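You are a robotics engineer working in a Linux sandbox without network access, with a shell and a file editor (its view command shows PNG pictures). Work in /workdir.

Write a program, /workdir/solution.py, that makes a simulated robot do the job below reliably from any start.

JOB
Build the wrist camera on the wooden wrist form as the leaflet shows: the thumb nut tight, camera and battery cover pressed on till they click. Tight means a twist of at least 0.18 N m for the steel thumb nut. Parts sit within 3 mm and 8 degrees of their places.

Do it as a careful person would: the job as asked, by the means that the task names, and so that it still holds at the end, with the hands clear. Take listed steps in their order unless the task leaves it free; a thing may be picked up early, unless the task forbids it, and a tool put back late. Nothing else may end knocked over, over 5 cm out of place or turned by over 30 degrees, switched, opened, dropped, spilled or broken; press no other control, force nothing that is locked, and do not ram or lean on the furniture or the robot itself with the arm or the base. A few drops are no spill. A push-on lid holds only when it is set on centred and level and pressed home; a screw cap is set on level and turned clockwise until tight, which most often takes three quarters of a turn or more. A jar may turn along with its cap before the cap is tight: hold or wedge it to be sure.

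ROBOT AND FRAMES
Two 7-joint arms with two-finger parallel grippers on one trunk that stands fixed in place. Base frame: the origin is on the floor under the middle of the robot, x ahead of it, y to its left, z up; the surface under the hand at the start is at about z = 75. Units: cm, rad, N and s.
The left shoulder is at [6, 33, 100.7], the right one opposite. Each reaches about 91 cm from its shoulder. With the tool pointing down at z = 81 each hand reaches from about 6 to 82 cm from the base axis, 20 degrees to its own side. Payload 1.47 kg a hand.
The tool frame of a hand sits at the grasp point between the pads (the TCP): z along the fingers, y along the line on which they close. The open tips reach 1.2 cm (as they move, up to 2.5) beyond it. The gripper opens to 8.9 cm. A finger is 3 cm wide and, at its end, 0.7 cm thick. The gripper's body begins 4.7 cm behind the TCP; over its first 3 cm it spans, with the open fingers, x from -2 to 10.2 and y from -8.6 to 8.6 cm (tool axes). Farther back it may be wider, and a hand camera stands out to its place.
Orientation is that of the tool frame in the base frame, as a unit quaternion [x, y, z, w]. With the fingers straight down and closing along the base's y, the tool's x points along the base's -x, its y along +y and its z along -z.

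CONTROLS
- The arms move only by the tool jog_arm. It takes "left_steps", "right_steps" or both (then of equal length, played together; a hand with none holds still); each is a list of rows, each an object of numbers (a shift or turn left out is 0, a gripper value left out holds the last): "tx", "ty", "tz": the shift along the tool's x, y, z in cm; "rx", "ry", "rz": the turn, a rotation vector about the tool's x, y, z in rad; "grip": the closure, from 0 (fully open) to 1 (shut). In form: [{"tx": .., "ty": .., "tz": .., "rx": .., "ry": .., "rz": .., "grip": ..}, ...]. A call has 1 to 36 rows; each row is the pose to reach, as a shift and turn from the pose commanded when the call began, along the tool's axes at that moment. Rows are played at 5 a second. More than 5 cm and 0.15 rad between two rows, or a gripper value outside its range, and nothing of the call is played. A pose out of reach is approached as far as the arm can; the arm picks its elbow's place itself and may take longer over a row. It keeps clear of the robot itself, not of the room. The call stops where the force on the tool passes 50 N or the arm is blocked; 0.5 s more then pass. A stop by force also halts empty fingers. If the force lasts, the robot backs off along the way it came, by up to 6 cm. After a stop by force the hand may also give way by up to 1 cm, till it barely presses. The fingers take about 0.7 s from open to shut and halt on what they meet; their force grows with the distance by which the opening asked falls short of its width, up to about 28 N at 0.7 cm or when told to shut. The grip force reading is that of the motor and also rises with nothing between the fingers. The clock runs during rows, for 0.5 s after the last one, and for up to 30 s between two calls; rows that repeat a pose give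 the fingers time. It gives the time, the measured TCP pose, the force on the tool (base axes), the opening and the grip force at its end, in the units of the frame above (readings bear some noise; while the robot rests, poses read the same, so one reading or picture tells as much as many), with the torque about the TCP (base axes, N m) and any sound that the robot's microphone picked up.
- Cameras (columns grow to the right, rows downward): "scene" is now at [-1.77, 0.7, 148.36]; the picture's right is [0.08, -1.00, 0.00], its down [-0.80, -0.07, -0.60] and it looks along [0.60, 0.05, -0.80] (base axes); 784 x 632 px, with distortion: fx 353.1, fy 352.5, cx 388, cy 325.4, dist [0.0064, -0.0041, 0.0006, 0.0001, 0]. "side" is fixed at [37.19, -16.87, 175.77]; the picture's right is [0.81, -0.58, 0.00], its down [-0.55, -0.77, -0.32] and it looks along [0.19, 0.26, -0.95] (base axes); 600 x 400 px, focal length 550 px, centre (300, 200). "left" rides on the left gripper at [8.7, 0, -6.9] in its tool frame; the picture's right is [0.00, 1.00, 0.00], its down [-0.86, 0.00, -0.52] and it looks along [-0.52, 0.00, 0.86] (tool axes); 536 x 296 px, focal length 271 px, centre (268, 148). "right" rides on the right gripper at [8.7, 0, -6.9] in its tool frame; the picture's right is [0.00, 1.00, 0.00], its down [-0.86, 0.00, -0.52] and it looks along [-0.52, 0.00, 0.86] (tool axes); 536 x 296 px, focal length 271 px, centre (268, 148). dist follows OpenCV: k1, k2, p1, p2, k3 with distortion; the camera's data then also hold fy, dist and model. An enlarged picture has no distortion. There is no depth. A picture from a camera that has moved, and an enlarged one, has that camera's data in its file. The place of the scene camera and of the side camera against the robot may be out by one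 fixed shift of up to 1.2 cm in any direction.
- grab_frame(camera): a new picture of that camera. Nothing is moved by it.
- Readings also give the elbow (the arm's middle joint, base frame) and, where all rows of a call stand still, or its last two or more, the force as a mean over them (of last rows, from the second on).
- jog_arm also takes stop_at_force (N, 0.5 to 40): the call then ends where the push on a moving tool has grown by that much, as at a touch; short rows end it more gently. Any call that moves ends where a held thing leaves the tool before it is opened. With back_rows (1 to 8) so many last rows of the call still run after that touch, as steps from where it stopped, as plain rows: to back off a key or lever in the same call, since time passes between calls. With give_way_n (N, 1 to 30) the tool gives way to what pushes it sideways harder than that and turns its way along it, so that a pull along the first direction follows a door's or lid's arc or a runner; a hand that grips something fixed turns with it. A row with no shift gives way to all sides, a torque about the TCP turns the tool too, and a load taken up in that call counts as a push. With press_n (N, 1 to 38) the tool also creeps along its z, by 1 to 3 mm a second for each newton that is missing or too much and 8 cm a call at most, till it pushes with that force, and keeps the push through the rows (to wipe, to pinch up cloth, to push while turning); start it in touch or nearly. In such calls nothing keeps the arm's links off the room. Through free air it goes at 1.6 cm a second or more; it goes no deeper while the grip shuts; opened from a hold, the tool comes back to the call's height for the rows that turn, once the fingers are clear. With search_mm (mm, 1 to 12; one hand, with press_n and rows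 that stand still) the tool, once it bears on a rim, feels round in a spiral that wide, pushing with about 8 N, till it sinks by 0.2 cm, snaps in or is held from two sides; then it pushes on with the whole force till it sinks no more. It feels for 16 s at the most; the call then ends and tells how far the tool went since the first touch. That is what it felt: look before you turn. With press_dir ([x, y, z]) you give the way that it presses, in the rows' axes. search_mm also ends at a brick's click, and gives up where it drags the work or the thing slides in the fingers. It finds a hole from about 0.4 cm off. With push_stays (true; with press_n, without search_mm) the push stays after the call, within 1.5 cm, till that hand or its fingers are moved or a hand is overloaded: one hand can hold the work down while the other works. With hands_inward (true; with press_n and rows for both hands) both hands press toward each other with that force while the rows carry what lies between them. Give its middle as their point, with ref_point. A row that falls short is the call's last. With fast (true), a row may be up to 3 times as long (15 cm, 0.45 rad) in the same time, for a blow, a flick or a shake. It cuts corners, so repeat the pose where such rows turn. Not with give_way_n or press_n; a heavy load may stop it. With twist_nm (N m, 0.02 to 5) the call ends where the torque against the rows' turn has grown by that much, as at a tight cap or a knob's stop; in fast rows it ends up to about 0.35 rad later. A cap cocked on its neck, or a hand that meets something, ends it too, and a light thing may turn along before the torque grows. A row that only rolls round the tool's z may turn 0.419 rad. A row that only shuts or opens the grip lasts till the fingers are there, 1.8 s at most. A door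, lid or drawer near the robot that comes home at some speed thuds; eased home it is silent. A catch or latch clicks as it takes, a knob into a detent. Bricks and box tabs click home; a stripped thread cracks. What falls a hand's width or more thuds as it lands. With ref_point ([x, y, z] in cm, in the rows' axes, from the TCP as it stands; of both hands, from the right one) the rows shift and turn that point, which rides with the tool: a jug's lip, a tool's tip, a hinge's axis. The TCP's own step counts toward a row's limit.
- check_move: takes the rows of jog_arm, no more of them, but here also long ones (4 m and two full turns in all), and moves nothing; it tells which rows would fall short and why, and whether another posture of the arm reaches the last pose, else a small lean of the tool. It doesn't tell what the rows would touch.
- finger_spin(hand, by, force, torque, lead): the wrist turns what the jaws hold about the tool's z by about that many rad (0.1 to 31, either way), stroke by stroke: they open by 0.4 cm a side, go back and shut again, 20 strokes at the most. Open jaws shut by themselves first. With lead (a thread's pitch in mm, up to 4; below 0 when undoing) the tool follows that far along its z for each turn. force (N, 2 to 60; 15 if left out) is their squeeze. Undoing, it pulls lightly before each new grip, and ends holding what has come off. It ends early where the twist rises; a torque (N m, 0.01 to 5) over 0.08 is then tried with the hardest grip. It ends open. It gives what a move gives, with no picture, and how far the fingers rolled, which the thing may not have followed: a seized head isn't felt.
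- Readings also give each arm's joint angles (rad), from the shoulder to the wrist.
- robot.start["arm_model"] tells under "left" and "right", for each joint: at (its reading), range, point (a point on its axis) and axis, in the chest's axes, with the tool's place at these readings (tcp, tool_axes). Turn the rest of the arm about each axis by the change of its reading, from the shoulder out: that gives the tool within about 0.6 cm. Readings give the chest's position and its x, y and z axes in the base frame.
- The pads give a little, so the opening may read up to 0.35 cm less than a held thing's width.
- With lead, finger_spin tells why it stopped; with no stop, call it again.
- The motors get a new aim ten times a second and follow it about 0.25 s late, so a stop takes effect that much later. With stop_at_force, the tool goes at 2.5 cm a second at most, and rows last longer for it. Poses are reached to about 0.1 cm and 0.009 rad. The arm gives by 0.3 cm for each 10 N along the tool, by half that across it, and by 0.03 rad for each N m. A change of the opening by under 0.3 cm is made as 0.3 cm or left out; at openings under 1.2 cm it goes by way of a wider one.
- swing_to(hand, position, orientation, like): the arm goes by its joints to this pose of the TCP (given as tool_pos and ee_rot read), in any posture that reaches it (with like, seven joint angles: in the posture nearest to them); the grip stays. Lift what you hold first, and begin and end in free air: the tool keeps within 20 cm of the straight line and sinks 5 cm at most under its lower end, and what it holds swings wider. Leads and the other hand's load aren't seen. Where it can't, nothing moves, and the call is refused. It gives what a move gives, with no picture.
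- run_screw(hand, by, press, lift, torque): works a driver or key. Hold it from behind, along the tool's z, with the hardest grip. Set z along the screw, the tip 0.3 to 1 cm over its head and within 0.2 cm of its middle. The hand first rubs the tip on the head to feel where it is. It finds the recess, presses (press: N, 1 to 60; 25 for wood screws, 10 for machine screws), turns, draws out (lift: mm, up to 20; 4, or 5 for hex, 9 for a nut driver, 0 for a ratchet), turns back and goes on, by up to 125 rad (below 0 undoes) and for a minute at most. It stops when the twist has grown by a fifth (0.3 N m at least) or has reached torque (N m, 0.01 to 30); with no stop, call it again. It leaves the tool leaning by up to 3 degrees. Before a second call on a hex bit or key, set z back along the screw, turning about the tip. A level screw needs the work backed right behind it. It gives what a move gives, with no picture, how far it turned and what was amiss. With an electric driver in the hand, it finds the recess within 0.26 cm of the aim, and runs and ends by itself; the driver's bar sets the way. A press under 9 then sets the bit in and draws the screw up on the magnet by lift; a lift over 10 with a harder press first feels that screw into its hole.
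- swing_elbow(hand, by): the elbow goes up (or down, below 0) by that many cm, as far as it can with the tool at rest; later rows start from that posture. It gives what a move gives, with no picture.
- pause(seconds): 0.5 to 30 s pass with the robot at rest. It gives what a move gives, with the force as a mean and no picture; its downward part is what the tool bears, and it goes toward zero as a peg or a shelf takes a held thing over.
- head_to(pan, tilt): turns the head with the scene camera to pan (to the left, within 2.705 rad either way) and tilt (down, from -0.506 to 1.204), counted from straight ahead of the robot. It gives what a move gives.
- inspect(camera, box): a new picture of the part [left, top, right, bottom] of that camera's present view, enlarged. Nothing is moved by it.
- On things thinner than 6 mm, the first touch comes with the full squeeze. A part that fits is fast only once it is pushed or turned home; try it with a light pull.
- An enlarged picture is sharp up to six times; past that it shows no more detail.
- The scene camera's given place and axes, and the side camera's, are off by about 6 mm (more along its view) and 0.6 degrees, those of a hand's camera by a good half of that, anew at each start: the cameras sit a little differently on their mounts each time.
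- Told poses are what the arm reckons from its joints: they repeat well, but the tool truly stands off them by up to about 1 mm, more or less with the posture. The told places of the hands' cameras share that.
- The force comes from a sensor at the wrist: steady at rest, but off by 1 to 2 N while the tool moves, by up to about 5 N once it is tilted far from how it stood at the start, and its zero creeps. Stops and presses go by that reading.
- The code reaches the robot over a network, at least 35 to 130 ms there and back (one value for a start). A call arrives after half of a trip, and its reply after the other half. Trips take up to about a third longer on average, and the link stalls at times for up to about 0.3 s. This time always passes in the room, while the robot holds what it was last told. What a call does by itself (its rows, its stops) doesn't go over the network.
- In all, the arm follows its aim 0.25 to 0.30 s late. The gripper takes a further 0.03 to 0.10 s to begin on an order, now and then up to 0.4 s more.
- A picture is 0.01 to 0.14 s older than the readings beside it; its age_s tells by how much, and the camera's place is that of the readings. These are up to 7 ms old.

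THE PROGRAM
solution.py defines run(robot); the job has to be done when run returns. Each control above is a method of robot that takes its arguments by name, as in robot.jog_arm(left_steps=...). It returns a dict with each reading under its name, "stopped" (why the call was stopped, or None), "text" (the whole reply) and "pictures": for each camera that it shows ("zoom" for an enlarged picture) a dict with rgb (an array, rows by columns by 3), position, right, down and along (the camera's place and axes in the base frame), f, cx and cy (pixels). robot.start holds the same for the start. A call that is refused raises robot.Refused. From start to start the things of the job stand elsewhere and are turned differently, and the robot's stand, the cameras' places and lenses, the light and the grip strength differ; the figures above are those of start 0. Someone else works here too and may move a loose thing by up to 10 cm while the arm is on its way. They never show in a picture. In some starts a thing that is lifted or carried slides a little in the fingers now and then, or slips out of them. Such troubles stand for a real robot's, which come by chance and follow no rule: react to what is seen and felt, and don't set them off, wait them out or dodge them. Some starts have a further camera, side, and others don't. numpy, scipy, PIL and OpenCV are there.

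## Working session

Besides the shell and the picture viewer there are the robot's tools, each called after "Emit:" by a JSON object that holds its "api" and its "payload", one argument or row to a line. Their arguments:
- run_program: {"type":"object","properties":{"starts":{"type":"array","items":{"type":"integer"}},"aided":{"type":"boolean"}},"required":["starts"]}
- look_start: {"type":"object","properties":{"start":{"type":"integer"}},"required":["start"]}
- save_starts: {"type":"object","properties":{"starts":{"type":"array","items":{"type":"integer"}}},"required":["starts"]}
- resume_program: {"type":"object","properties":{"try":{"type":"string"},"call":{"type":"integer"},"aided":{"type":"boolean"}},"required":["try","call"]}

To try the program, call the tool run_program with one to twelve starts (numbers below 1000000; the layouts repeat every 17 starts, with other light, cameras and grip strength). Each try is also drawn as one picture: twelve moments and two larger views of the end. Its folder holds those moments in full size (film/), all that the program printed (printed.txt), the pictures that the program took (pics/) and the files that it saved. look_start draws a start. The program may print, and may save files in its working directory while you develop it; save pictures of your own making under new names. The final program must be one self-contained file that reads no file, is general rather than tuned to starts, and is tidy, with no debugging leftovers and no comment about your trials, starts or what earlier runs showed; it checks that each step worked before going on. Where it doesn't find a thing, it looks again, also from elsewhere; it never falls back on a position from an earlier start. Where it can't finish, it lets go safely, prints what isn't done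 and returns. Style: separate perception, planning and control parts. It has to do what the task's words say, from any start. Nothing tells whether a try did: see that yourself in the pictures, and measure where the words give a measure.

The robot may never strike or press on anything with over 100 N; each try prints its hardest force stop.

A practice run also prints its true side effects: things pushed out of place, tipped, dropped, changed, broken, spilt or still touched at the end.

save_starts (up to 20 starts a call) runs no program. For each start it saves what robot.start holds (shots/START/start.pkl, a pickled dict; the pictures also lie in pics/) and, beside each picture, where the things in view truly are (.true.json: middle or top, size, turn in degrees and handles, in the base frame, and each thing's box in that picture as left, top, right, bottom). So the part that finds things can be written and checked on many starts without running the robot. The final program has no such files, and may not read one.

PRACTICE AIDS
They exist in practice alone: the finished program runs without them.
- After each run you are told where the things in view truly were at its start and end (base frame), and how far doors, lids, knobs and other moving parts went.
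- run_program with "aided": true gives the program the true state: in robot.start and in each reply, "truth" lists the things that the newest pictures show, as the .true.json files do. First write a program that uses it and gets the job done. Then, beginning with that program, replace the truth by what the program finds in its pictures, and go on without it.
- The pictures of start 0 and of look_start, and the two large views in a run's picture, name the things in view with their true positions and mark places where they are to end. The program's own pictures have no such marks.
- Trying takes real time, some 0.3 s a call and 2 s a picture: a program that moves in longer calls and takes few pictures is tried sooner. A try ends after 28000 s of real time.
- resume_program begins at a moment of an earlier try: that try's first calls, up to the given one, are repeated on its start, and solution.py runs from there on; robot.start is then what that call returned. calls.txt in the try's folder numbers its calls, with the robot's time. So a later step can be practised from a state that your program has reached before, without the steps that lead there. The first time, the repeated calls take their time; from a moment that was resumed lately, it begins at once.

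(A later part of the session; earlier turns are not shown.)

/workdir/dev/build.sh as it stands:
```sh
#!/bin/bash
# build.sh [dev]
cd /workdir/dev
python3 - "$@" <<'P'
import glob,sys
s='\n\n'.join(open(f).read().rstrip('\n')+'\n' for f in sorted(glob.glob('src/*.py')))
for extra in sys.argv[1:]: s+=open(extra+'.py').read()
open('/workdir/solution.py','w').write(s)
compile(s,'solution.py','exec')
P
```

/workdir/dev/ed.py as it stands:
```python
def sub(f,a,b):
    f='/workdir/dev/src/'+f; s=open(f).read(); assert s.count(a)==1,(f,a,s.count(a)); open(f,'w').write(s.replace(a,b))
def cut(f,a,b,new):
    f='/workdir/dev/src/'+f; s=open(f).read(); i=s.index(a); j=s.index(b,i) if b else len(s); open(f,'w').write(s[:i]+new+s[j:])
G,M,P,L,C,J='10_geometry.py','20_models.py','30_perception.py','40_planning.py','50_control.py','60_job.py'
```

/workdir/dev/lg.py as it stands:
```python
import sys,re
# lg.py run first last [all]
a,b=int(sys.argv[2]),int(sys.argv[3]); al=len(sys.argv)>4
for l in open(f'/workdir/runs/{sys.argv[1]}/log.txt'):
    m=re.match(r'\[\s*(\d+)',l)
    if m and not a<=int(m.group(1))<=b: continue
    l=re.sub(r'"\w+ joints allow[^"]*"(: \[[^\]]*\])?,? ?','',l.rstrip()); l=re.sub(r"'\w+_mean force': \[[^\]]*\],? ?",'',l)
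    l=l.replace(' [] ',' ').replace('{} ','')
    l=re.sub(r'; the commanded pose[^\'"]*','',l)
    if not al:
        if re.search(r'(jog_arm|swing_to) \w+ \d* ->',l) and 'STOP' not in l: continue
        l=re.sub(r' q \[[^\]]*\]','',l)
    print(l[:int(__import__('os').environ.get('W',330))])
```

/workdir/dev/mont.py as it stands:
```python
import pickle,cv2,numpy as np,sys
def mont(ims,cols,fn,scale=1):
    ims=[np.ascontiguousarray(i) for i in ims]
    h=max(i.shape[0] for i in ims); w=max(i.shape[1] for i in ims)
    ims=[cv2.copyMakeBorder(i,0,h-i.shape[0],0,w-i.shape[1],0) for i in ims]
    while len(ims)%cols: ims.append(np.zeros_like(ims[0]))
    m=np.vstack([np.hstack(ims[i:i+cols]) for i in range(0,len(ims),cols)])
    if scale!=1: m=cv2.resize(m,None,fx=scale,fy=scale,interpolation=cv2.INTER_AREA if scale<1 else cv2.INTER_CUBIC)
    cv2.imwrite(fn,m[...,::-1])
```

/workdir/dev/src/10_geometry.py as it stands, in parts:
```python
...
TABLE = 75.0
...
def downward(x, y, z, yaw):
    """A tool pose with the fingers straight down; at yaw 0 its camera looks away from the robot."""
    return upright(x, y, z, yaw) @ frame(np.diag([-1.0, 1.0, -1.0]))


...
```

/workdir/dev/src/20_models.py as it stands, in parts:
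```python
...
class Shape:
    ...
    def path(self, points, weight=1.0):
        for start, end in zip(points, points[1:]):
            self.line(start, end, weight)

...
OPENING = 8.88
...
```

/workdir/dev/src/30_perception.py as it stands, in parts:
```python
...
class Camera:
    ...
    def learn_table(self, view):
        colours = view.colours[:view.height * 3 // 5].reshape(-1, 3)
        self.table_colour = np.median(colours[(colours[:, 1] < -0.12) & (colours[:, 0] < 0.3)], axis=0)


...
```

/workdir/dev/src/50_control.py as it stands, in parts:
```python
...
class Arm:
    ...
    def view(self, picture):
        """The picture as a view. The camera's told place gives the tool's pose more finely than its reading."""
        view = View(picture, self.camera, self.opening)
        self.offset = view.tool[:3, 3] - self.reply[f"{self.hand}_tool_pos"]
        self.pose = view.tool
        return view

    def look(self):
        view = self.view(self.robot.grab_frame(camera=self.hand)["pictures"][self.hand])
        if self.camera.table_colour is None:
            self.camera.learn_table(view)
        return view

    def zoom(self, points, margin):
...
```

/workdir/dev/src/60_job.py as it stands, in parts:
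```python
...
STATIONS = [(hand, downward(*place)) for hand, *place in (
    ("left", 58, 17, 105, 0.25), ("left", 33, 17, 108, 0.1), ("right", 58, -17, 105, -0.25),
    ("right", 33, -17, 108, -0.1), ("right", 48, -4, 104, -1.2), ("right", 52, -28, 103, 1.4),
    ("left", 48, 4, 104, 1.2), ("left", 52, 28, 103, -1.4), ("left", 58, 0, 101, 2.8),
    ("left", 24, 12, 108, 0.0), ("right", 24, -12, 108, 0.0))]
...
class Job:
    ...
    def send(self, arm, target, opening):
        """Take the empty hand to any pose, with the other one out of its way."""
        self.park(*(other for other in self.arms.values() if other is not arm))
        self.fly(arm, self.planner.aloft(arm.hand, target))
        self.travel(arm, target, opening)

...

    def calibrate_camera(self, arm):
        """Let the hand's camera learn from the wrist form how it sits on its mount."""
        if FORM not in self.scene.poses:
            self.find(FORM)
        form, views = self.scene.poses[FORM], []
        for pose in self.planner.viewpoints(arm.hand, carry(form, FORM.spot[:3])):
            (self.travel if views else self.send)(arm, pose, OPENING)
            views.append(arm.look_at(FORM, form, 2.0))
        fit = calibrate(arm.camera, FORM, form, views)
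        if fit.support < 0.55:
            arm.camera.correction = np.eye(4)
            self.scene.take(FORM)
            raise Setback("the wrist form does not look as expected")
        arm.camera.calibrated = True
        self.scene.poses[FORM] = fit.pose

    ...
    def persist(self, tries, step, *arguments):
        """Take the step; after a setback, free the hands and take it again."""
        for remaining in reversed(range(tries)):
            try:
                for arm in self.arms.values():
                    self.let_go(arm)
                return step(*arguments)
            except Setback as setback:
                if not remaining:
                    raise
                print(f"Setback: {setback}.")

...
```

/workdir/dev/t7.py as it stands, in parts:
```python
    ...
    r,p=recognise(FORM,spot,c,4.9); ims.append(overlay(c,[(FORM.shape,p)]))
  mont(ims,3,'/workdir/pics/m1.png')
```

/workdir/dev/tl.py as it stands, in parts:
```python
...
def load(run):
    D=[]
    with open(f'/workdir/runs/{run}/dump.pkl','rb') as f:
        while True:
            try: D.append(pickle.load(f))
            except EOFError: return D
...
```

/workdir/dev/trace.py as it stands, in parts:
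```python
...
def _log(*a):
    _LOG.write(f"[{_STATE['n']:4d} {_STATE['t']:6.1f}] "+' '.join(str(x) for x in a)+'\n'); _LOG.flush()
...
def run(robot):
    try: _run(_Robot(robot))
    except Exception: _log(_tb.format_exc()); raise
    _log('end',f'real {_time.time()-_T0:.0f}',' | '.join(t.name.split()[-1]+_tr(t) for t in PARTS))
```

Emit:
{"api": "run_program", "payload": {
  "starts": [3,4,5,6,8,9],
  "aided": true
}}

```text
start 3: the program crashed; ended at 57 s after 30 calls; force stops 0; side effects: none; picture: runs/018_start3/film.png
truly, at the start (base frame, cm): wrist cuff middle [71.9, 6.1, 79.4], turned -178.0 degrees; camera bracket middle [77.5, 22.8, 75.8], turned 39.0 degrees; marker block middle [65.2, 21.5, 76.6], turned -171.0 degrees; camera battery middle [51.3, -14.7, 76.3], turned 160.0 degrees; steel thumb nut middle [55.3, -4.0, 75.7], turned -117.0 degrees; camera body middle [75.9, -11.7, 76.7], turned -108.0 degrees; battery cover middle [70.7, -24.6, 75.8], turned -146.0 degrees; memory stick middle [45.0, 55.9, 77.4], turned -90.0 degrees; heat sink middle [33.5, 65.0, 76.0], turned -84.0 degrees; cooler fan middle [33.5, 55.0, 75.6], turned -100.0 degrees; drive card middle [45.0, 52.3, 77.1], turned 0.0 degrees; card holder middle [45.0, 58.5, 76.0], turned -90.0 degrees; black thumb nut middle [55.0, 53.5, 75.7], turned 90.0 degrees; main board middle [36.5, 80.0, 77.5], turned -90.0 degrees; black thumb nut middle [60.5, 53.5, 75.7], turned 90.0 degrees; computer chassis middle [53.5, 80.0, 79.3], turned -90.0 degrees
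truly, at the end (base frame, cm): wrist cuff middle [71.9, 6.1, 79.4], turned -178.0 degrees; camera bracket middle [77.5, 22.8, 75.8], turned 39.0 degrees; marker block middle [65.2, 21.5, 76.6], turned -171.0 degrees; camera battery middle [51.3, -14.7, 76.3], turned 160.0 degrees; steel thumb nut middle [55.3, -4.0, 75.7], turned -117.0 degrees; camera body middle [75.9, -11.7, 76.7], turned -108.0 degrees; battery cover middle [70.7, -24.6, 75.8], turned -146.0 degrees; leaflet middle [91.8, -8.9, 88.3], turned -91.0 degrees; cooler fan middle [33.5, 55.0, 75.6], turned -100.0 degrees; drive card middle [45.0, 52.3, 77.1], turned 0.0 degrees; memory stick middle [45.0, 55.9, 77.4], turned -90.0 degrees; card holder middle [45.0, 58.5, 76.0], turned -90.0 degrees; heat sink middle [33.5, 65.0, 76.0], turned -84.0 degrees; black thumb nut middle [55.0, 53.5, 75.7], turned 90.0 degrees; charging box lid middle [67.5, -44.5, 76.7], turned 0.0 degrees
Traceback (most recent call last):
  File "solution.py", line 1780, in run
    try: _run(_Robot(robot))
         ~~~~^^^^^^^^^^^^^^^
  File "solution.py", line 1679, in run
    stage()
    ~~~~~^^
  File "solution.py", line 1666, in work
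    self.persist(3, self.calibrate_camera, arm)
    ~~~~~~~~~~~~^^^^^^^^^^^^^^^^^^^^^^^^^^^^^^^
  File "solution.py", line 1657, in persist
    return step(*arguments)
  File "solution.py", line 1726, in g
    try: r=f(self,*a,**k)
           ~^^^^^^^^^^^^^
  File "solution.py", line 1431, in calibrate_camera
    fit = calibrate(arm.camera, FORM, form, views)
  File "solution.py", line 1775, in calibrate
    r=_cal(camera,shape,pose,views)
  File "solution.py", line 772, in calibrate
    camera.correction, pose = reconcile(thing, pose, views)
                              ~~~~~~~~~^^^^^^^^^^^^^^^^^^^^
  File "solution.py", line 757, in reconcile
    sightings = [(view, *recognise(thing, carry(pose, thing.spot[:3]), view, 2.5)) for view in views]
                         ~~~~~~~~~^^^^^^^^^^^^^^^^^^^^^^^^^^^^^^^^^^^^^^^^^^^^^^^
  File "solution.py", line 747, in recognise
    colour = colour_support(thing, fit.pose, view)
  File "solution.py", line 734, in colour_support
    tinted = view.tinted(thing.tint)
  File "solution.py", line 526, in tinted
    low, high = np.array([tint.red, tint.blue, tint.light]).T + self.camera.table_colour
                ~~~~~~~~~~~~~~~~~~~~~~~~~~~~~~~~~~~~~~~~~~~~~~^~~~~~~~~~~~~~~~~~~~~~~~~~
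TypeError: unsupported operand type(s) for +: 'float' and 'NoneType'

start 4: the program crashed; ended at 53 s after 34 calls; force stops 0; side effects: none; picture: runs/018_start4/film.png
truly, at the start (base frame, cm): wrist cuff middle [51.1, -0.5, 79.4], turned -153.0 degrees; camera bracket middle [68.8, 13.7, 75.8], turned -91.0 degrees; marker block middle [59.1, 11.7, 76.6], turned -50.0 degrees; camera battery middle [44.1, -28.7, 76.3], turned -122.0 degrees; steel thumb nut middle [66.0, -32.1, 75.7], turned -49.0 degrees; camera body middle [63.0, 1.2, 76.7], turned 138.0 degrees; battery cover middle [43.9, -15.4, 75.8], turned -81.0 degrees
truly, at the end (base frame, cm): wrist cuff middle [51.1, -0.5, 79.4], turned -153.0 degrees; camera bracket middle [68.8, 13.7, 75.8], turned -91.0 degrees; marker block middle [59.1, 11.7, 76.6], turned -50.0 degrees; camera battery middle [44.1, -28.7, 76.3], turned -122.0 degrees; steel thumb nut middle [66.0, -32.1, 75.7], turned -49.0 degrees; camera body middle [63.0, 1.2, 76.7], turned 138.0 degrees; battery cover middle [43.9, -15.4, 75.8], turned -81.0 degrees; leaflet middle [92.2, -12.0, 88.3], turned -94.0 degrees; cooler fan middle [33.5, 50.0, 75.6], turned -100.0 degrees; drive card middle [45.0, 47.3, 77.1], turned 0.0 degrees; memory stick middle [45.0, 50.9, 77.4], turned -90.0 degrees; card holder middle [45.0, 53.5, 76.0], turned -90.0 degrees; heat sink middle [33.5, 60.0, 76.0], turned -84.0 degrees; black thumb nut middle [55.0, 48.5, 75.7], turned 90.0 degrees; black thumb nut middle [60.5, 48.5, 75.7], turned 90.0 degrees; charging box lid middle [67.5, -49.5, 76.7], turned 0.0 degrees
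Traceback (most recent call last):
  File "solution.py", line 1780, in run
    try: _run(_Robot(robot))
         ~~~~^^^^^^^^^^^^^^^
  File "solution.py", line 1679, in run
    stage()
    ~~~~~^^
  File "solution.py", line 1666, in work
    self.persist(3, self.calibrate_camera, arm)
    ~~~~~~~~~~~~^^^^^^^^^^^^^^^^^^^^^^^^^^^^^^^
  File "solution.py", line 1657, in persist
    return step(*arguments)
  File "solution.py", line 1726, in g
    try: r=f(self,*a,**k)
           ~^^^^^^^^^^^^^
  File "solution.py", line 1431, in calibrate_camera
    fit = calibrate(arm.camera, FORM, form, views)
  File "solution.py", line 1775, in calibrate
    r=_cal(camera,shape,pose,views)
  File "solution.py", line 772, in calibrate
    camera.correction, pose = reconcile(thing, pose, views)
                              ~~~~~~~~~^^^^^^^^^^^^^^^^^^^^
  File "solution.py", line 757, in reconcile
    sightings = [(view, *recognise(thing, carry(pose, thing.spot[:3]), view, 2.5)) for view in views]
                         ~~~~~~~~~^^^^^^^^^^^^^^^^^^^^^^^^^^^^^^^^^^^^^^^^^^^^^^^
  File "solution.py", line 747, in recognise
    colour = colour_support(thing, fit.pose, view)
  File "solution.py", line 734, in colour_support
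    tinted = view.tinted(thing.tint)
  File "solution.py", line 526, in tinted
    low, high = np.array([tint.red, tint.blue, tint.light]).T + self.camera.table_colour
                ~~~~~~~~~~~~~~~~~~~~~~~~~~~~~~~~~~~~~~~~~~~~~~^~~~~~~~~~~~~~~~~~~~~~~~~~
TypeError: unsupported operand type(s) for +: 'float' and 'NoneType'

start 5: the program crashed; ended at 52 s after 30 calls; force stops 0; side effects: none; picture: runs/018_start5/film.png
truly, at the start (base frame, cm): wrist cuff middle [59.2, 27.0, 79.4], turned -73.0 degrees; camera bracket middle [49.1, 14.8, 75.8], turned -137.0 degrees; marker block middle [74.4, 35.1, 76.6], turned 129.0 degrees; camera battery middle [61.6, 19.0, 76.3], turned 100.0 degrees; steel thumb nut middle [47.6, 2.6, 75.7], turned 28.0 degrees; camera body middle [49.7, -22.5, 76.7], turned 168.0 degrees; battery cover middle [59.5, -22.9, 75.8], turned 13.0 degrees
truly, at the end (base frame, cm): wrist cuff middle [59.2, 27.0, 79.4], turned -73.0 degrees; camera bracket middle [49.1, 14.8, 75.8], turned -137.0 degrees; marker block middle [74.4, 35.1, 76.6], turned 129.0 degrees; camera battery middle [61.6, 19.0, 76.3], turned 100.0 degrees; steel thumb nut middle [47.6, 2.6, 75.7], turned 28.0 degrees; camera body middle [49.7, -22.5, 76.7], turned 168.0 degrees; battery cover middle [59.5, -22.9, 75.8], turned 13.0 degrees; leaflet middle [85.0, -2.4, 88.3], turned -106.0 degrees; drive card middle [45.0, 62.3, 77.1], turned 0.0 degrees; cooler fan middle [33.5, 65.0, 75.6], turned -100.0 degrees; memory stick middle [45.0, 65.9, 77.4], turned -90.0 degrees; charging box lid middle [67.5, -34.5, 76.7], turned 0.0 degrees; card holder middle [45.0, 68.5, 76.0], turned -90.0 degrees
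Traceback (most recent call last):
  File "solution.py", line 1780, in run
    try: _run(_Robot(robot))
         ~~~~^^^^^^^^^^^^^^^
  File "solution.py", line 1679, in run
    stage()
    ~~~~~^^
  File "solution.py", line 1666, in work
    self.persist(3, self.calibrate_camera, arm)
    ~~~~~~~~~~~~^^^^^^^^^^^^^^^^^^^^^^^^^^^^^^^
  File "solution.py", line 1657, in persist
    return step(*arguments)
  File "solution.py", line 1726, in g
    try: r=f(self,*a,**k)
           ~^^^^^^^^^^^^^
  File "solution.py", line 1431, in calibrate_camera
    fit = calibrate(arm.camera, FORM, form, views)
  File "solution.py", line 1775, in calibrate
    r=_cal(camera,shape,pose,views)
  File "solution.py", line 772, in calibrate
    camera.correction, pose = reconcile(thing, pose, views)
                              ~~~~~~~~~^^^^^^^^^^^^^^^^^^^^
  File "solution.py", line 757, in reconcile
    sightings = [(view, *recognise(thing, carry(pose, thing.spot[:3]), view, 2.5)) for view in views]
                         ~~~~~~~~~^^^^^^^^^^^^^^^^^^^^^^^^^^^^^^^^^^^^^^^^^^^^^^^
  File "solution.py", line 747, in recognise
    colour = colour_support(thing, fit.pose, view)
  File "solution.py", line 734, in colour_support
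    tinted = view.tinted(thing.tint)
  File "solution.py", line 526, in tinted
    low, high = np.array([tint.red, tint.blue, tint.light]).T + self.camera.table_colour
                ~~~~~~~~~~~~~~~~~~~~~~~~~~~~~~~~~~~~~~~~~~~~~~^~~~~~~~~~~~~~~~~~~~~~~~~~
TypeError: unsupported operand type(s) for +: 'float' and 'NoneType'

start 6: the program crashed; ended at 51 s after 30 calls; force stops 0; side effects: none; picture: runs/018_start6/film.png
truly, at the start (base frame, cm): wrist cuff middle [71.5, -20.9, 79.4], turned 141.0 degrees; camera bracket middle [43.0, 4.7, 75.8], turned -129.0 degrees; marker block middle [49.2, 15.8, 76.6], turned -179.0 degrees; camera battery middle [52.1, -28.7, 76.3], turned -92.0 degrees; steel thumb nut middle [71.9, -31.6, 75.7], turned 101.0 degrees; camera body middle [48.1, -8.5, 76.7], turned 83.0 degrees; battery cover middle [56.8, -17.4, 75.8], turned -58.0 degrees; charging box lid middle [62.5, -44.5, 76.7], turned 0.0 degrees
truly, at the end (base frame, cm): wrist cuff middle [71.5, -20.9, 79.4], turned 141.0 degrees; camera bracket middle [43.0, 4.7, 75.8], turned -129.0 degrees; marker block middle [49.2, 15.8, 76.6], turned -179.0 degrees; camera battery middle [52.1, -28.7, 76.3], turned -92.0 degrees; steel thumb nut middle [71.9, -31.6, 75.7], turned 101.0 degrees; camera body middle [48.1, -8.5, 76.7], turned 83.0 degrees; battery cover middle [56.8, -17.4, 75.8], turned -58.0 degrees; leaflet middle [88.0, -9.4, 88.3], turned -91.0 degrees; drive card middle [40.0, 52.3, 77.1], turned 0.0 degrees; cooler fan middle [28.5, 55.0, 75.6], turned -100.0 degrees; memory stick middle [40.0, 55.9, 77.4], turned -90.0 degrees; card holder middle [40.0, 58.5, 76.0], turned -90.0 degrees; black thumb nut middle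 [50.0, 53.5, 75.7], turned 90.0 degrees; heat sink middle [28.5, 65.0, 76.0], turned -84.0 degrees; black thumb nut middle [55.5, 53.5, 75.7], turned 90.0 degrees; charging box lid middle [62.5, -44.5, 76.7], turned 0.0 degrees
Traceback (most recent call last):
  File "solution.py", line 1780, in run
    try: _run(_Robot(robot))
         ~~~~^^^^^^^^^^^^^^^
  File "solution.py", line 1679, in run
    stage()
    ~~~~~^^
  File "solution.py", line 1666, in work
    self.persist(3, self.calibrate_camera, arm)
    ~~~~~~~~~~~~^^^^^^^^^^^^^^^^^^^^^^^^^^^^^^^
  File "solution.py", line 1657, in persist
    return step(*arguments)
  File "solution.py", line 1726, in g
    try: r=f(self,*a,**k)
           ~^^^^^^^^^^^^^
  File "solution.py", line 1431, in calibrate_camera
    fit = calibrate(arm.camera, FORM, form, views)
  File "solution.py", line 1775, in calibrate
    r=_cal(camera,shape,pose,views)
  File "solution.py", line 772, in calibrate
    camera.correction, pose = reconcile(thing, pose, views)
                              ~~~~~~~~~^^^^^^^^^^^^^^^^^^^^
  File "solution.py", line 757, in reconcile
    sightings = [(view, *recognise(thing, carry(pose, thing.spot[:3]), view, 2.5)) for view in views]
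                         ~~~~~~~~~^^^^^^^^^^^^^^^^^^^^^^^^^^^^^^^^^^^^^^^^^^^^^^^
  File "solution.py", line 747, in recognise
    colour = colour_support(thing, fit.pose, view)
  File "solution.py", line 734, in colour_support
    tinted = view.tinted(thing.tint)
  File "solution.py", line 526, in tinted
    low, high = np.array([tint.red, tint.blue, tint.light]).T + self.camera.table_colour
                ~~~~~~~~~~~~~~~~~~~~~~~~~~~~~~~~~~~~~~~~~~~~~~^~~~~~~~~~~~~~~~~~~~~~~~~~
TypeError: unsupported operand type(s) for +: 'float' and 'NoneType'

start 8: the program crashed; ended at 53 s after 30 calls; force stops 0; side effects: none; picture: runs/018_start8/film.png
truly, at the start (base frame, cm): wrist cuff middle [52.3, 10.2, 79.4], turned -97.0 degrees; camera bracket middle [66.0, 31.8, 75.8], turned -129.0 degrees; marker block middle [52.2, 37.6, 76.6], turned 101.0 degrees; camera battery middle [58.2, -8.9, 76.3], turned 37.0 degrees; steel thumb nut middle [65.8, 19.7, 75.7], turned -48.0 degrees; camera body middle [73.5, -1.7, 76.7], turned 80.0 degrees; battery cover middle [66.1, -19.6, 75.8], turned 3.0 degrees; charging box lid middle [67.5, -29.5, 76.7], turned 0.0 degrees
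truly, at the end (base frame, cm): wrist cuff middle [52.3, 10.2, 79.4], turned -97.0 degrees; camera bracket middle [66.0, 31.8, 75.8], turned -129.0 degrees; marker block middle [52.2, 37.6, 76.6], turned 101.0 degrees; camera battery middle [58.2, -8.9, 76.3], turned 37.0 degrees; steel thumb nut middle [65.8, 19.7, 75.7], turned -48.0 degrees; camera body middle [73.5, -1.7, 76.7], turned 80.0 degrees; battery cover middle [66.1, -19.6, 75.8], turned 3.0 degrees; leaflet middle [90.8, 10.6, 88.3], turned -90.0 degrees; charging box lid middle [67.5, -29.5, 76.7], turned 0.0 degrees; cooler fan middle [33.5, 70.0, 75.6], turned -100.0 degrees
Traceback (most recent call last):
  File "solution.py", line 1780, in run
    try: _run(_Robot(robot))
         ~~~~^^^^^^^^^^^^^^^
  File "solution.py", line 1679, in run
    stage()
    ~~~~~^^
  File "solution.py", line 1666, in work
    self.persist(3, self.calibrate_camera, arm)
    ~~~~~~~~~~~~^^^^^^^^^^^^^^^^^^^^^^^^^^^^^^^
  File "solution.py", line 1657, in persist
    return step(*arguments)
  File "solution.py", line 1726, in g
    try: r=f(self,*a,**k)
           ~^^^^^^^^^^^^^
  File "solution.py", line 1431, in calibrate_camera
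    fit = calibrate(arm.camera, FORM, form, views)
  File "solution.py", line 1775, in calibrate
    r=_cal(camera,shape,pose,views)
  File "solution.py", line 772, in calibrate
    camera.correction, pose = reconcile(thing, pose, views)
                              ~~~~~~~~~^^^^^^^^^^^^^^^^^^^^
  File "solution.py", line 757, in reconcile
    sightings = [(view, *recognise(thing, carry(pose, thing.spot[:3]), view, 2.5)) for view in views]
                         ~~~~~~~~~^^^^^^^^^^^^^^^^^^^^^^^^^^^^^^^^^^^^^^^^^^^^^^^
  File "solution.py", line 747, in recognise
    colour = colour_support(thing, fit.pose, view)
  File "solution.py", line 734, in colour_support
    tinted = view.tinted(thing.tint)
  File "solution.py", line 526, in tinted
    low, high = np.array([tint.red, tint.blue, tint.light]).T + self.camera.table_colour
                ~~~~~~~~~~~~~~~~~~~~~~~~~~~~~~~~~~~~~~~~~~~~~~^~~~~~~~~~~~~~~~~~~~~~~~~~
TypeError: unsupported operand type(s) for +: 'float' and 'NoneType'

start 9: the program crashed; ended at 57 s after 34 calls; force stops 0; side effects: none; picture: runs/018_start9/film.png
truly, at the start (base frame, cm): wrist cuff middle [44.7, 0.2, 79.4], turned -81.0 degrees; camera bracket middle [66.9, 20.4, 75.8], turned 142.0 degrees; marker block middle [33.4, 7.3, 76.6], turned -33.0 degrees; camera battery middle [35.9, -25.2, 76.3], turned 24.0 degrees; steel thumb nut middle [72.9, -5.4, 75.7], turned -61.0 degrees; camera body middle [57.9, -25.2, 76.7], turned -84.0 degrees; battery cover middle [49.9, -13.1, 75.8], turned -122.0 degrees
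truly, at the end (base frame, cm): wrist cuff middle [44.7, 0.2, 79.4], turned -81.0 degrees; camera bracket middle [66.9, 20.4, 75.8], turned 142.0 degrees; marker block middle [33.4, 7.3, 76.6], turned -33.0 degrees; camera battery middle [35.9, -25.2, 76.3], turned 24.0 degrees; steel thumb nut middle [72.9, -5.4, 75.7], turned -61.0 degrees; camera body middle [57.9, -25.2, 76.7], turned -84.0 degrees; battery cover middle [49.9, -13.1, 75.8], turned -122.0 degrees; leaflet middle [87.3, 0.0, 88.3], turned -89.0 degrees; drive card middle [40.0, 57.3, 77.1], turned 0.0 degrees; cooler fan middle [28.5, 60.0, 75.6], turned -100.0 degrees; memory stick middle [40.0, 60.9, 77.4], turned -90.0 degrees; card holder middle [40.0, 63.5, 76.0], turned -90.0 degrees; black thumb nut middle [50.0, 58.5, 75.7], turned 90.0 degrees; heat sink middle [28.5, 70.0, 76.0], turned -84.0 degrees; black thumb nut middle [55.5, 58.5, 75.7], turned 90.0 degrees; charging box lid middle [62.5, -39.5, 76.7], turned 0.0 degrees
Traceback (most recent call last):
  File "solution.py", line 1780, in run
    try: _run(_Robot(robot))
         ~~~~^^^^^^^^^^^^^^^
  File "solution.py", line 1679, in run
    stage()
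    ~~~~~^^
  File "solution.py", line 1666, in work
    self.persist(3, self.calibrate_camera, arm)
    ~~~~~~~~~~~~^^^^^^^^^^^^^^^^^^^^^^^^^^^^^^^
  File "solution.py", line 1657, in persist
    return step(*arguments)
  File "solution.py", line 1726, in g
    try: r=f(self,*a,**k)
           ~^^^^^^^^^^^^^
  File "solution.py", line 1431, in calibrate_camera
    fit = calibrate(arm.camera, FORM, form, views)
  File "solution.py", line 1775, in calibrate
    r=_cal(camera,shape,pose,views)
  File "solution.py", line 772, in calibrate
    camera.correction, pose = reconcile(thing, pose, views)
                              ~~~~~~~~~^^^^^^^^^^^^^^^^^^^^
  File "solution.py", line 757, in reconcile
    sightings = [(view, *recognise(thing, carry(pose, thing.spot[:3]), view, 2.5)) for view in views]
                         ~~~~~~~~~^^^^^^^^^^^^^^^^^^^^^^^^^^^^^^^^^^^^^^^^^^^^^^^
  File "solution.py", line 747, in recognise
    colour = colour_support(thing, fit.pose, view)
  File "solution.py", line 734, in colour_support
    tinted = view.tinted(thing.tint)
  File "solution.py", line 526, in tinted
    low, high = np.array([tint.red, tint.blue, tint.light]).T + self.camera.table_colour
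                ~~~~~~~~~~~~~~~~~~~~~~~~~~~~~~~~~~~~~~~~~~~~~~^~~~~~~~~~~~~~~~~~~~~~~~~~
TypeError: unsupported operand type(s) for +: 'float' and 'NoneType'
```

```bash
cd /workdir/dev; python3 - <<'EOF'
from ed import *
sub(C,'''        view = self.view(self.robot.grab_frame(camera=self.hand)["pictures"][self.hand])
        if self.camera.table_colour is None:
            self.camera.learn_table(view)
        return view
''','''        return self.view(self.robot.grab_frame(camera=self.hand)["pictures"][self.hand])
''')
sub(J,'''    def calibrate_camera(self, arm):''','''    def learn_table(self, arm):
        """Let the hand's camera learn how it shows the table's colour."""
        self.send(arm, next(pose for hand, pose in STATIONS[1:] if hand == arm.hand), OPENING)
        arm.camera.learn_table(arm.look())

    def calibrate_camera(self, arm):''')
sub(J,'''        for arm in self.arms.values():
            self.persist(3, self.calibrate_camera, arm)
''','''        for step, arm in product((self.learn_table, self.calibrate_camera), self.arms.values()):
            self.persist(3, step, arm)
''')
sub(J,"next(pose for hand, pose in STATIONS[1:] if hand == arm.hand)","downward(42, 15 * arm.kinematics.side, TABLE + 30, 0)")
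s=open('trace.py').read()
s=s.replace("except Exception: _log(_tb.format_exc()); raise","except Exception: _log(_tb.format_exc()); print('CRASH',_tb.format_exc()[-200:])")
open('trace.py','w').write(s)
EOF
./build.sh trace
```

```text
(no output)
```

Emit:
{"api": "run_program", "payload": {
  "starts": [3,4],
  "aided": true
}}

```text
start 3: the program ran to its end; ended at 571 s after 405 calls; force stops 0; side effects: none; picture: runs/019_start3/film.png
truly, at the start (base frame, cm): wrist cuff middle [71.9, 6.1, 79.4], turned -178.0 degrees; camera bracket middle [77.5, 22.8, 75.8], turned 39.0 degrees; marker block middle [65.2, 21.5, 76.6], turned -171.0 degrees; camera battery middle [51.3, -14.7, 76.3], turned 160.0 degrees; steel thumb nut middle [55.3, -4.0, 75.7], turned -117.0 degrees; camera body middle [75.9, -11.7, 76.7], turned -108.0 degrees; battery cover middle [70.7, -24.6, 75.8], turned -146.0 degrees; memory stick middle [45.0, 55.9, 77.4], turned -90.0 degrees; heat sink middle [33.5, 65.0, 76.0], turned -84.0 degrees; cooler fan middle [33.5, 55.0, 75.6], turned -100.0 degrees; drive card middle [45.0, 52.3, 77.1], turned 0.0 degrees; card holder middle [45.0, 58.5, 76.0], turned -90.0 degrees; black thumb nut middle [55.0, 53.5, 75.7], turned 90.0 degrees; main board middle [36.5, 80.0, 77.5], turned -90.0 degrees; black thumb nut middle [60.5, 53.5, 75.7], turned 90.0 degrees; computer chassis middle [53.5, 80.0, 79.3], turned -90.0 degrees
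truly, at the end (base frame, cm): wrist cuff middle [63.5, -3.0, 81.6], turned -89.0 degrees; camera bracket middle [63.4, -6.7, 82.0], turned -91.0 degrees; marker block middle [63.4, -3.0, 83.3], turned -91.0 degrees; camera battery middle [51.3, -14.7, 76.3], turned 160.0 degrees; steel thumb nut middle [63.5, -3.0, 85.6], turned -173.0 degrees; camera body middle [76.0, -12.8, 76.7], turned -104.0 degrees; battery cover middle [70.7, -24.6, 75.8], turned -146.0 degrees; cooler fan middle [33.5, 55.0, 75.6], turned -100.0 degrees; drive card middle [45.0, 52.3, 77.1], turned 0.0 degrees; memory stick middle [45.0, 55.9, 77.4], turned -90.0 degrees; card holder middle [45.0, 58.5, 76.0], turned -90.0 degrees; heat sink middle [33.5, 65.0, 76.0], turned -84.0 degrees; black thumb nut middle [55.0, 53.5, 75.7], turned 90.0 degrees
Setback: the camera body has moved.
Setback: the camera body has moved.
Setback: the camera body has moved.
Setback: the camera body slipped out of the fingers.
Setback: the camera body slipped out of the fingers.
Setback: the camera body has moved.
Setback: the camera body has moved.
Setback: the camera body has moved.
Setback: the camera body has moved.
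Giving up: the camera body has moved.
Not fitted: camera body, battery, battery cover.

start 4: the program ran to its end; ended at 561 s after 441 calls; force stops 0; side effects: none; picture: runs/019_start4/film.png
truly, at the start (base frame, cm): wrist cuff middle [51.1, -0.5, 79.4], turned -153.0 degrees; camera bracket middle [68.8, 13.7, 75.8], turned -91.0 degrees; marker block middle [59.1, 11.7, 76.6], turned -50.0 degrees; camera battery middle [44.1, -28.7, 76.3], turned -122.0 degrees; steel thumb nut middle [66.0, -32.1, 75.7], turned -49.0 degrees; camera body middle [63.0, 1.2, 76.7], turned 138.0 degrees; battery cover middle [43.9, -15.4, 75.8], turned -81.0 degrees
truly, at the end (base frame, cm): wrist cuff middle [63.5, -8.0, 81.6], turned 91.0 degrees; camera bracket middle [63.6, -11.8, 82.0], turned -89.0 degrees; marker block middle [63.5, -8.0, 83.3], turned -89.0 degrees; camera battery middle [63.7, -15.3, 84.6], turned 91.0 degrees; steel thumb nut middle [63.5, -8.0, 85.6], turned -162.0 degrees; camera body middle [63.3, -15.2, 83.4], turned -89.0 degrees; battery cover middle [63.6, -15.2, 85.7], turned 91.0 degrees; cooler fan middle [33.5, 50.0, 75.6], turned -100.0 degrees; drive card middle [45.0, 47.3, 77.1], turned 0.0 degrees; memory stick middle [45.0, 50.9, 77.4], turned -90.0 degrees; card holder middle [45.0, 53.5, 76.0], turned -90.0 degrees; heat sink middle [33.5, 60.0, 76.0], turned -84.0 degrees; black thumb nut middle [55.0, 48.5, 75.7], turned 90.0 degrees; black thumb nut middle [60.5, 48.5, 75.7], turned 90.0 degrees
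The wrist camera is built.
```

```bash
cd /workdir/dev; cat > sm.sh <<'P'
#!/bin/bash
# sm.sh RUN... : compact summary
for r in "$@"; do echo "== $r"; grep -h "SETBACK\|SLID\|insert height\|misfit\|end real\|calibrate\|Traceback" ../runs/$r/log.txt | sed -E 's/ truth c.*//; s/^\[ *([0-9]+) +[0-9.]+\]/\1/; s/\([^)]*\) sup/sup/' | cut -c1-120 | paste -sd';' ; done
P
chmod +x sm.sh; ./sm.sh 019_start4; grep -n "PICK camera body" ../runs/019_start3/log.txt | head -3;  W=210 python3 lg.py 019_start3 275 400 | grep -v "jog_arm\|swing" | head -50
```

```text
== 019_start4
29 calibrate sup 0.72 [ 0.014 -0.247 -0.387  0.001  0.007  0.004];42 calibrate sup 0.84 [ 0.066  0.296  0.213  0.006 -0.001 -0.005];114 insert height 0.04 ;120 misfit wrist cuff [0.023 0.008];167 insert height 0.03 ;173 misfit camera bracket [0.041 0.005];201 insert height 0.06 ;207 misfit marker block [0.03  0.017];234 insert height 0.69 ;340 misfit thumb nut [0.023 0.012];364 insert height 0.17 ;371 misfit camera body [0.004 0.004];399 insert height 0.08 ;405 misfit battery [0.075 0.008];432 insert height 0.2 ;439 misfit battery cover [0.014 0.01 ];441 end real 339 cuff
461:[ 324  438.4] PICK camera body right 0 relay (48.00,-2.67,75.00 yaw0.0 tilt0.0) real 258
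468:[ 330  449.3] PICK camera body right 0 relay (48.00,-2.67,75.00 yaw0.0 tilt0.0) real 263
473:[ 334  457.1] PICK camera body right 0 relay (48.00,-2.67,75.00 yaw0.0 tilt0.0) real 266
[ 324  438.4] assembly ov[203, 204] (63.44,-3.01,74.99 yaw-0.2 tilt0.0) 0.72 cuff [-0.012  0.003] 91.2 s0.88/0.1 | bracket [0.023 0.048] -90.5 s0.66/0.5 | block [-0.07   0.022] 89.6 s0.91/0.6 | nut [-0.013  0.0
[ 324  438.4] fit[inspect] ov205 thumb nut (63.46,-3.02,84.82 yaw90.3 tilt0.8) sup 0.87 seen 1.80 moved [-0.029 -0.03  -0.039 -0.002  0.014 -0.   ]  truth c[63.5, -3.0, 85.6] yaw-173.0 tilt0 z[84.9, 86.4]
[ 324  438.4] misfit thumb nut [0.048 0.014]
[ 324  438.4] PICK camera body right 0 relay (48.00,-2.67,75.00 yaw0.0 tilt0.0) real 258
[ 328  447.4] locate camera body (76.34,-11.77,75.00 yaw-108.4 tilt0.0)  truth c[75.9, -11.7, 76.7] yaw-108.0 tilt0 z[75.0, 78.5]
[ 330  449.3] SETBACK in locate the camera body has moved
[ 330  449.3] PICK camera body right 0 relay (48.00,-2.67,75.00 yaw0.0 tilt0.0) real 263
[ 334  457.1] SETBACK in locate the camera body has moved
[ 334  457.1] PICK camera body right 0 relay (48.00,-2.67,75.00 yaw0.0 tilt0.0) real 266
[ 338  464.2] locate camera body (76.34,-11.75,75.00 yaw-108.4 tilt0.0)  truth c[75.9, -11.7, 76.7] yaw-108.0 tilt0 z[75.0, 78.5]
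[ 340  466.7] SETBACK in locate the camera body has moved
[ 340  466.7] PICK camera body right 0 relay (48.00,-2.67,75.00 yaw0.0 tilt0.0) real 270
[ 344  473.9] locate camera body (76.36,-11.78,75.00 yaw71.6 tilt0.0)  truth c[75.9, -11.7, 76.7] yaw-108.0 tilt0 z[75.0, 78.5]
[ 346  475.6] locate camera body (76.35,-11.78,75.00 yaw71.6 tilt0.0)  truth c[75.9, -11.7, 76.7] yaw-108.0 tilt0 z[75.0, 78.5]
[ 349  480.6] fit[grasp] ov206 camera body (76.36,-11.77,74.99 yaw71.8 tilt0.0) sup 0.79 seen 0.52 moved [ 0.014 -0.008 -0.002 -0.     0.     0.003]  truth c[75.9, -11.7, 76.8] yaw-108.0 tilt0 z[75.0, 78.5]
[ 352  484.1] SETBACK in build the camera body slipped out of the fingers
[ 354  486.9] search ['camera body'] real 277
[ 359  495.6] sightings [('body', 0.9, [77.0, -12.0])] 1
[ 359  495.6] found camera body (76.71,-11.70,75.00 yaw-109.8 tilt0.0)  truth c[76.4, -11.6, 76.7] yaw-110.0 tilt0 z[75.0, 78.5]
[ 359  495.6] PICK camera body right 0 relay (48.00,-2.67,75.00 yaw0.0 tilt0.0) real 281
[ 363  504.2] locate camera body (76.83,-11.68,75.00 yaw-109.8 tilt0.0)  truth c[76.4, -11.6, 76.7] yaw-110.0 tilt0 z[75.0, 78.5]
[ 365  506.1] locate camera body (76.80,-11.66,75.00 yaw-109.8 tilt0.0)  truth c[76.4, -11.6, 76.7] yaw-110.0 tilt0 z[75.0, 78.5]
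[ 368  511.1] fit[grasp] ov207 camera body (76.86,-11.64,75.00 yaw-109.9 tilt0.0) sup 0.84 seen 0.47 moved [-0.039  0.04  -0.003  0.     0.    -0.001]  truth c[76.4, -11.6, 76.8] yaw-110.0 tilt0 z[75.0, 78.5]
[ 370  513.0] SETBACK in build the camera body slipped out of the fingers
[ 372  515.8] search ['camera body'] real 288
[ 377  524.2] sightings [('body', 0.88, [76.0, -13.0])] 1
[ 377  524.2] found camera body (76.25,-12.89,75.00 yaw-103.6 tilt0.0)  truth c[76.0, -12.8, 76.7] yaw-104.0 tilt0 z[75.0, 78.5]
[ 377  524.2] PICK camera body right 0 relay (48.00,-2.67,75.00 yaw0.0 tilt0.0) real 291
[ 381  533.3] locate camera body (76.49,-12.84,75.00 yaw-103.7 tilt0.0)  truth c[76.0, -12.8, 76.7] yaw-104.0 tilt0 z[75.0, 78.5]
[ 383  535.0] SETBACK in locate the camera body has moved
[ 383  535.0] PICK camera body right 0 relay (48.00,-2.67,75.00 yaw0.0 tilt0.0) real 296
[ 387  541.6] SETBACK in locate the camera body has moved
[ 387  541.6] PICK camera body right 0 relay (48.00,-2.67,75.00 yaw0.0 tilt0.0) real 298
[ 391  547.1] locate camera body (76.45,-12.84,75.00 yaw-103.7 tilt0.0)  truth c[76.0, -12.8, 76.7] yaw-104.0 tilt0 z[75.0, 78.5]
[ 393  548.6] SETBACK in locate the camera body has moved
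[ 393  548.6] PICK camera body right 0 relay (48.00,-2.67,75.00 yaw0.0 tilt0.0) real 302
[ 397  554.4] SETBACK in locate the camera body has moved
[ 397  554.4] PICK camera body right 0 relay (48.00,-2.67,75.00 yaw0.0 tilt0.0) real 304
```

```bash
cd /workdir/dev; W=300 python3 lg.py 019_start3 344 371 all | grep -v locate | cut -c1-300 | sed -n '1,7p;14,22p'; ls ../runs/019_start3/pics | grep -E "^3[2-7].*png" | tr '\n' ' '
```

```text
[ 345  475.6]    jog_arm right 3 -> [75.95, -11.6, 82.2] w 5.17 F [0.1, 0.6, 0.2] M [-0.06, 0.01, -0.02] q [ 0.34  1.02 -0.03  0.94 -0.09  1.04  0.69] []
[ 347  479.1]    jog_arm right 12 {'stop_at_force': 6} -> [75.93, -11.68, 79.3] w 5.17 F [0.1, 0.7, -0.2] M [-0.08, 0.0, -0.02] q [ 0.34  1.05 -0.03  0.98 -0.09  0.98  0.68] []
[ 348  480.6]    jog_arm right 1 -> [75.94, -11.68, 79.32] w 4.01 F [0.0, 0.5, -0.2] M [-0.06, 0.0, -0.02] q [ 0.34  1.05 -0.03  0.98 -0.09  0.98  0.68] []
[ 349  480.6] fit[grasp] ov206 camera body (76.36,-11.77,74.99 yaw71.8 tilt0.0) sup 0.79 seen 0.52 moved [ 0.014 -0.008 -0.002 -0.     0.     0.003]  truth c[75.9, -11.7, 76.8] yaw-108.0 tilt0 z[75.0, 78.5]
[ 351  482.3]    jog_arm right 4 -> [75.91, -11.64, 81.33] w 4.01 F [0.0, 0.4, -1.1] M [-0.04, 0.0, -0.02] q [ 0.34  1.02 -0.03  0.97 -0.08  1.02  0.68] []
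[ 352  484.1]    jog_arm right 16 -> [75.05, -11.32, 92.21] w 0.0 F [0.2, 0.6, -0.3] M [-0.07, 0.02, -0.02] q [ 0.35  0.92 -0.04  0.84 -0.08  1.25  0.71] ['stopped in row 4 (right hand): the held thing left the tool'] STOP
[ 352  484.1] SETBACK in build the camera body slipped out of the fingers
[ 359  495.6] sightings [('body', 0.9, [77.0, -12.0])] 1
[ 359  495.6] found camera body (76.71,-11.70,75.00 yaw-109.8 tilt0.0)  truth c[76.4, -11.6, 76.7] yaw-110.0 tilt0 z[75.0, 78.5]
[ 359  495.6] PICK camera body right 0 relay (48.00,-2.67,75.00 yaw0.0 tilt0.0) real 281
[ 360  498.0]    jog_arm right 4 -> [58.76, -14.67, 102.08] w 8.87 F [0.0, 0.6, -0.4] M [-0.07, 0.01, 0.0] q [ 0.27  0.27  0.07  1.54 -0.02  1.32 -2.46] []
[ 361  502.3]    swing_to right  -> [59.54, -16.48, 102.02] w 8.87 F [0.3, 0.7, -0.2] M [-0.07, 0.04, -0.01] q [ 0.31  0.29 -0.01  1.52  0.    1.33  0.64] []
[ 362  504.2]    jog_arm right 6 -> [75.81, -11.42, 86.22] w 5.2 F [0.3, 0.7, -0.7] M [-0.08, 0.01, -0.04] q [ 0.41  0.84 -0.09  1.19 -0.2   0.86  0.82] []
[ 364  506.1]    jog_arm right 3 -> [76.01, -11.38, 82.26] w 5.2 F [0.3, 0.4, -0.2] M [-0.03, 0.03, -0.03] q [ 0.41  0.9  -0.1   1.22 -0.2   0.78  0.84] []
[ 366  509.6]    jog_arm right 12 {'stop_at_force': 6} -> [76.07, -11.43, 79.55] w 5.2 F [0.3, 0.5, -0.4] M [-0.04, 0.02, -0.03] q [ 0.41  0.94 -0.1   1.22 -0.2   0.73  0.85] []
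[ 367  511.1]    jog_arm right 1 -> [76.1, -11.44, 79.56] w 4.01 F [0.6, 0.2, 1.5] M [-0.12, 0.08, -0.03] q [ 0.41  0.95 -0.1   1.22 -0.2   0.73  0.85] []
364_zoom.png 366_zoom.png 370_zoom.png 372_zoom.png 377_zoom.png 
```

```bash
cd /workdir/dev; W=300 python3 lg.py 019_start3 369 370 all; ls ../runs/019_start3/pics/*.png | wc -l; cat > pm.py <<'P'
import sys,glob,cv2,os
from mont import mont
# pm.py RUN first last : montage of program pictures by index from the end or by number
fs=sorted(f for f in glob.glob(f'/workdir/runs/{sys.argv[1]}/pics/*.png') if int(sys.argv[2])<=int(os.path.basename(f).split('_')[0])<=int(sys.argv[3]))
fs=fs[::int(sys.argv[4]) if len(sys.argv)>4 else 1][:12]
ims=[]
for f in fs:
    im=cv2.imread(f)[...,::-1].copy(); cv2.putText(im,os.path.basename(f),(4,14),0,.45,(255,255,0),1); ims.append(im)
mont(ims,3,'/workdir/pics/m1.png',float(os.environ.get('S',.75))); print([os.path.basename(f) for f in fs])
P
ls ../runs/019_start3/pics | tail -30 | grep png | tr '\n' ' '
```

```text
[ 370  513.0]    jog_arm right 4 -> [76.08, -11.4, 81.46] w 0.0 F [0.4, 0.5, -0.4] M [-0.05, 0.03, -0.04] q [ 0.41  0.92 -0.1   1.21 -0.2   0.76  0.84] ['stopped in row 4 (right hand): the held thing left the tool'] STOP
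[ 370  513.0] SETBACK in build the camera body slipped out of the fingers
127
403_zoom.png 407_zoom.png 410_zoom.png 413_zoom.png 414_right.png 421_right.png 422_zoom.png 427_zoom.png 429_zoom.png 433_zoom.png 437_zoom.png 439_zoom.png 443_zoom.png 448_zoom.png 450_zoom.png 
```

```bash
cd /workdir/dev; python3 pm.py 019_start3 364 439
```

```text
['364_zoom.png', '366_zoom.png', '370_zoom.png', '372_zoom.png', '377_zoom.png', '381_zoom.png', '383_zoom.png', '387_zoom.png', '389_zoom.png', '393_zoom.png', '394_right.png', '402_right.png']
```

View /workdir/pics/m1.png

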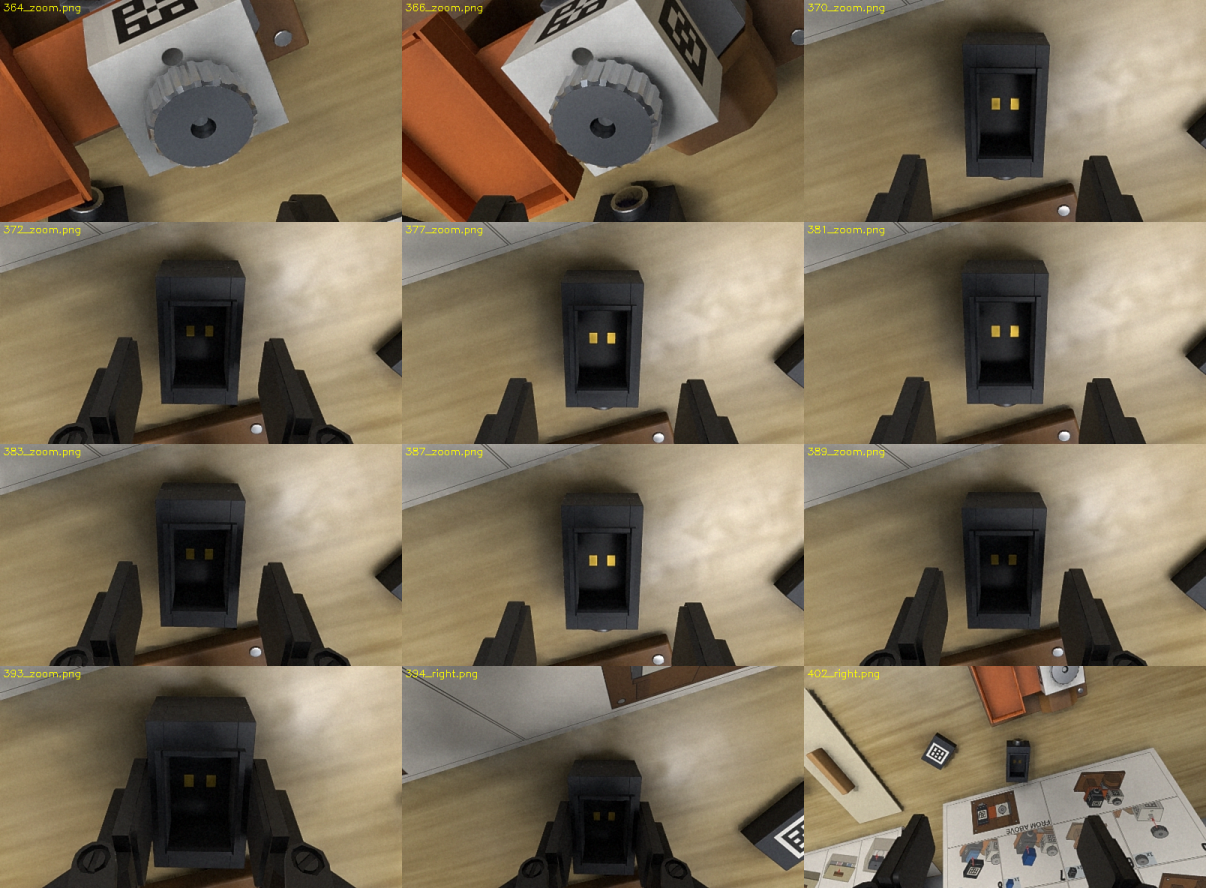

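```bash
cd /workdir/dev; cat t5.py | head -40; python3 - <<'P'
import pickle
d=pickle.load(open('/workdir/dev/sv/17.pkl','rb'))
print(type(d), len(d)); 
x=d if isinstance(d,dict) else d[0]
print(x.keys() if isinstance(x,dict) else [type(a) for a in x])
P
ls ../runs/019_start3/pics | head -12; ls ../runs/019_start3/pics | grep -c true
```

```text
from t3 import *
for s in map(int,sys.argv[1:]):
    out,tr=pickle.load(open(f'sv/{s}.pkl','rb')); cams={h:Camera() for h in HANDS}
    V=[View(o['full'],cams[o['hand']],8.88) for o in out]
    t0=time.time(); M=TableMap(); S=[]; nz=0
    for v in V[:2]: v.camera.learn_table(v)
    for v in V: M.add(v)
    o_=f'{s} '
    for n,th in TH.items():
        T=true_pose(n,tr[TN[n]]); sp=carry(T,th.spot[:3])[:2]; o_+=n[:3]+' '
        for v in V:
            c=[p for g in M.candidates(v,[th]) for t,p in g]
            d=min([np.linalg.norm(p-sp) for p in c]+[99])
            o_+=(f'{d:.1f}' if d<5 else ' - ')+'/'
        o_+=' '
    print(o_,[len(M.candidates(v,PARTS)) for v in V])
<class 'tuple'> 2
[<class 'dict'>, <class 'dict'>, <class 'dict'>, <class 'dict'>]
000_left.json
000_left.png
000_right.json
000_right.png
000_scene.json
000_scene.png
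000_side.json
000_side.png
007_left.json
007_left.png
011_right.json
011_right.png
0
```

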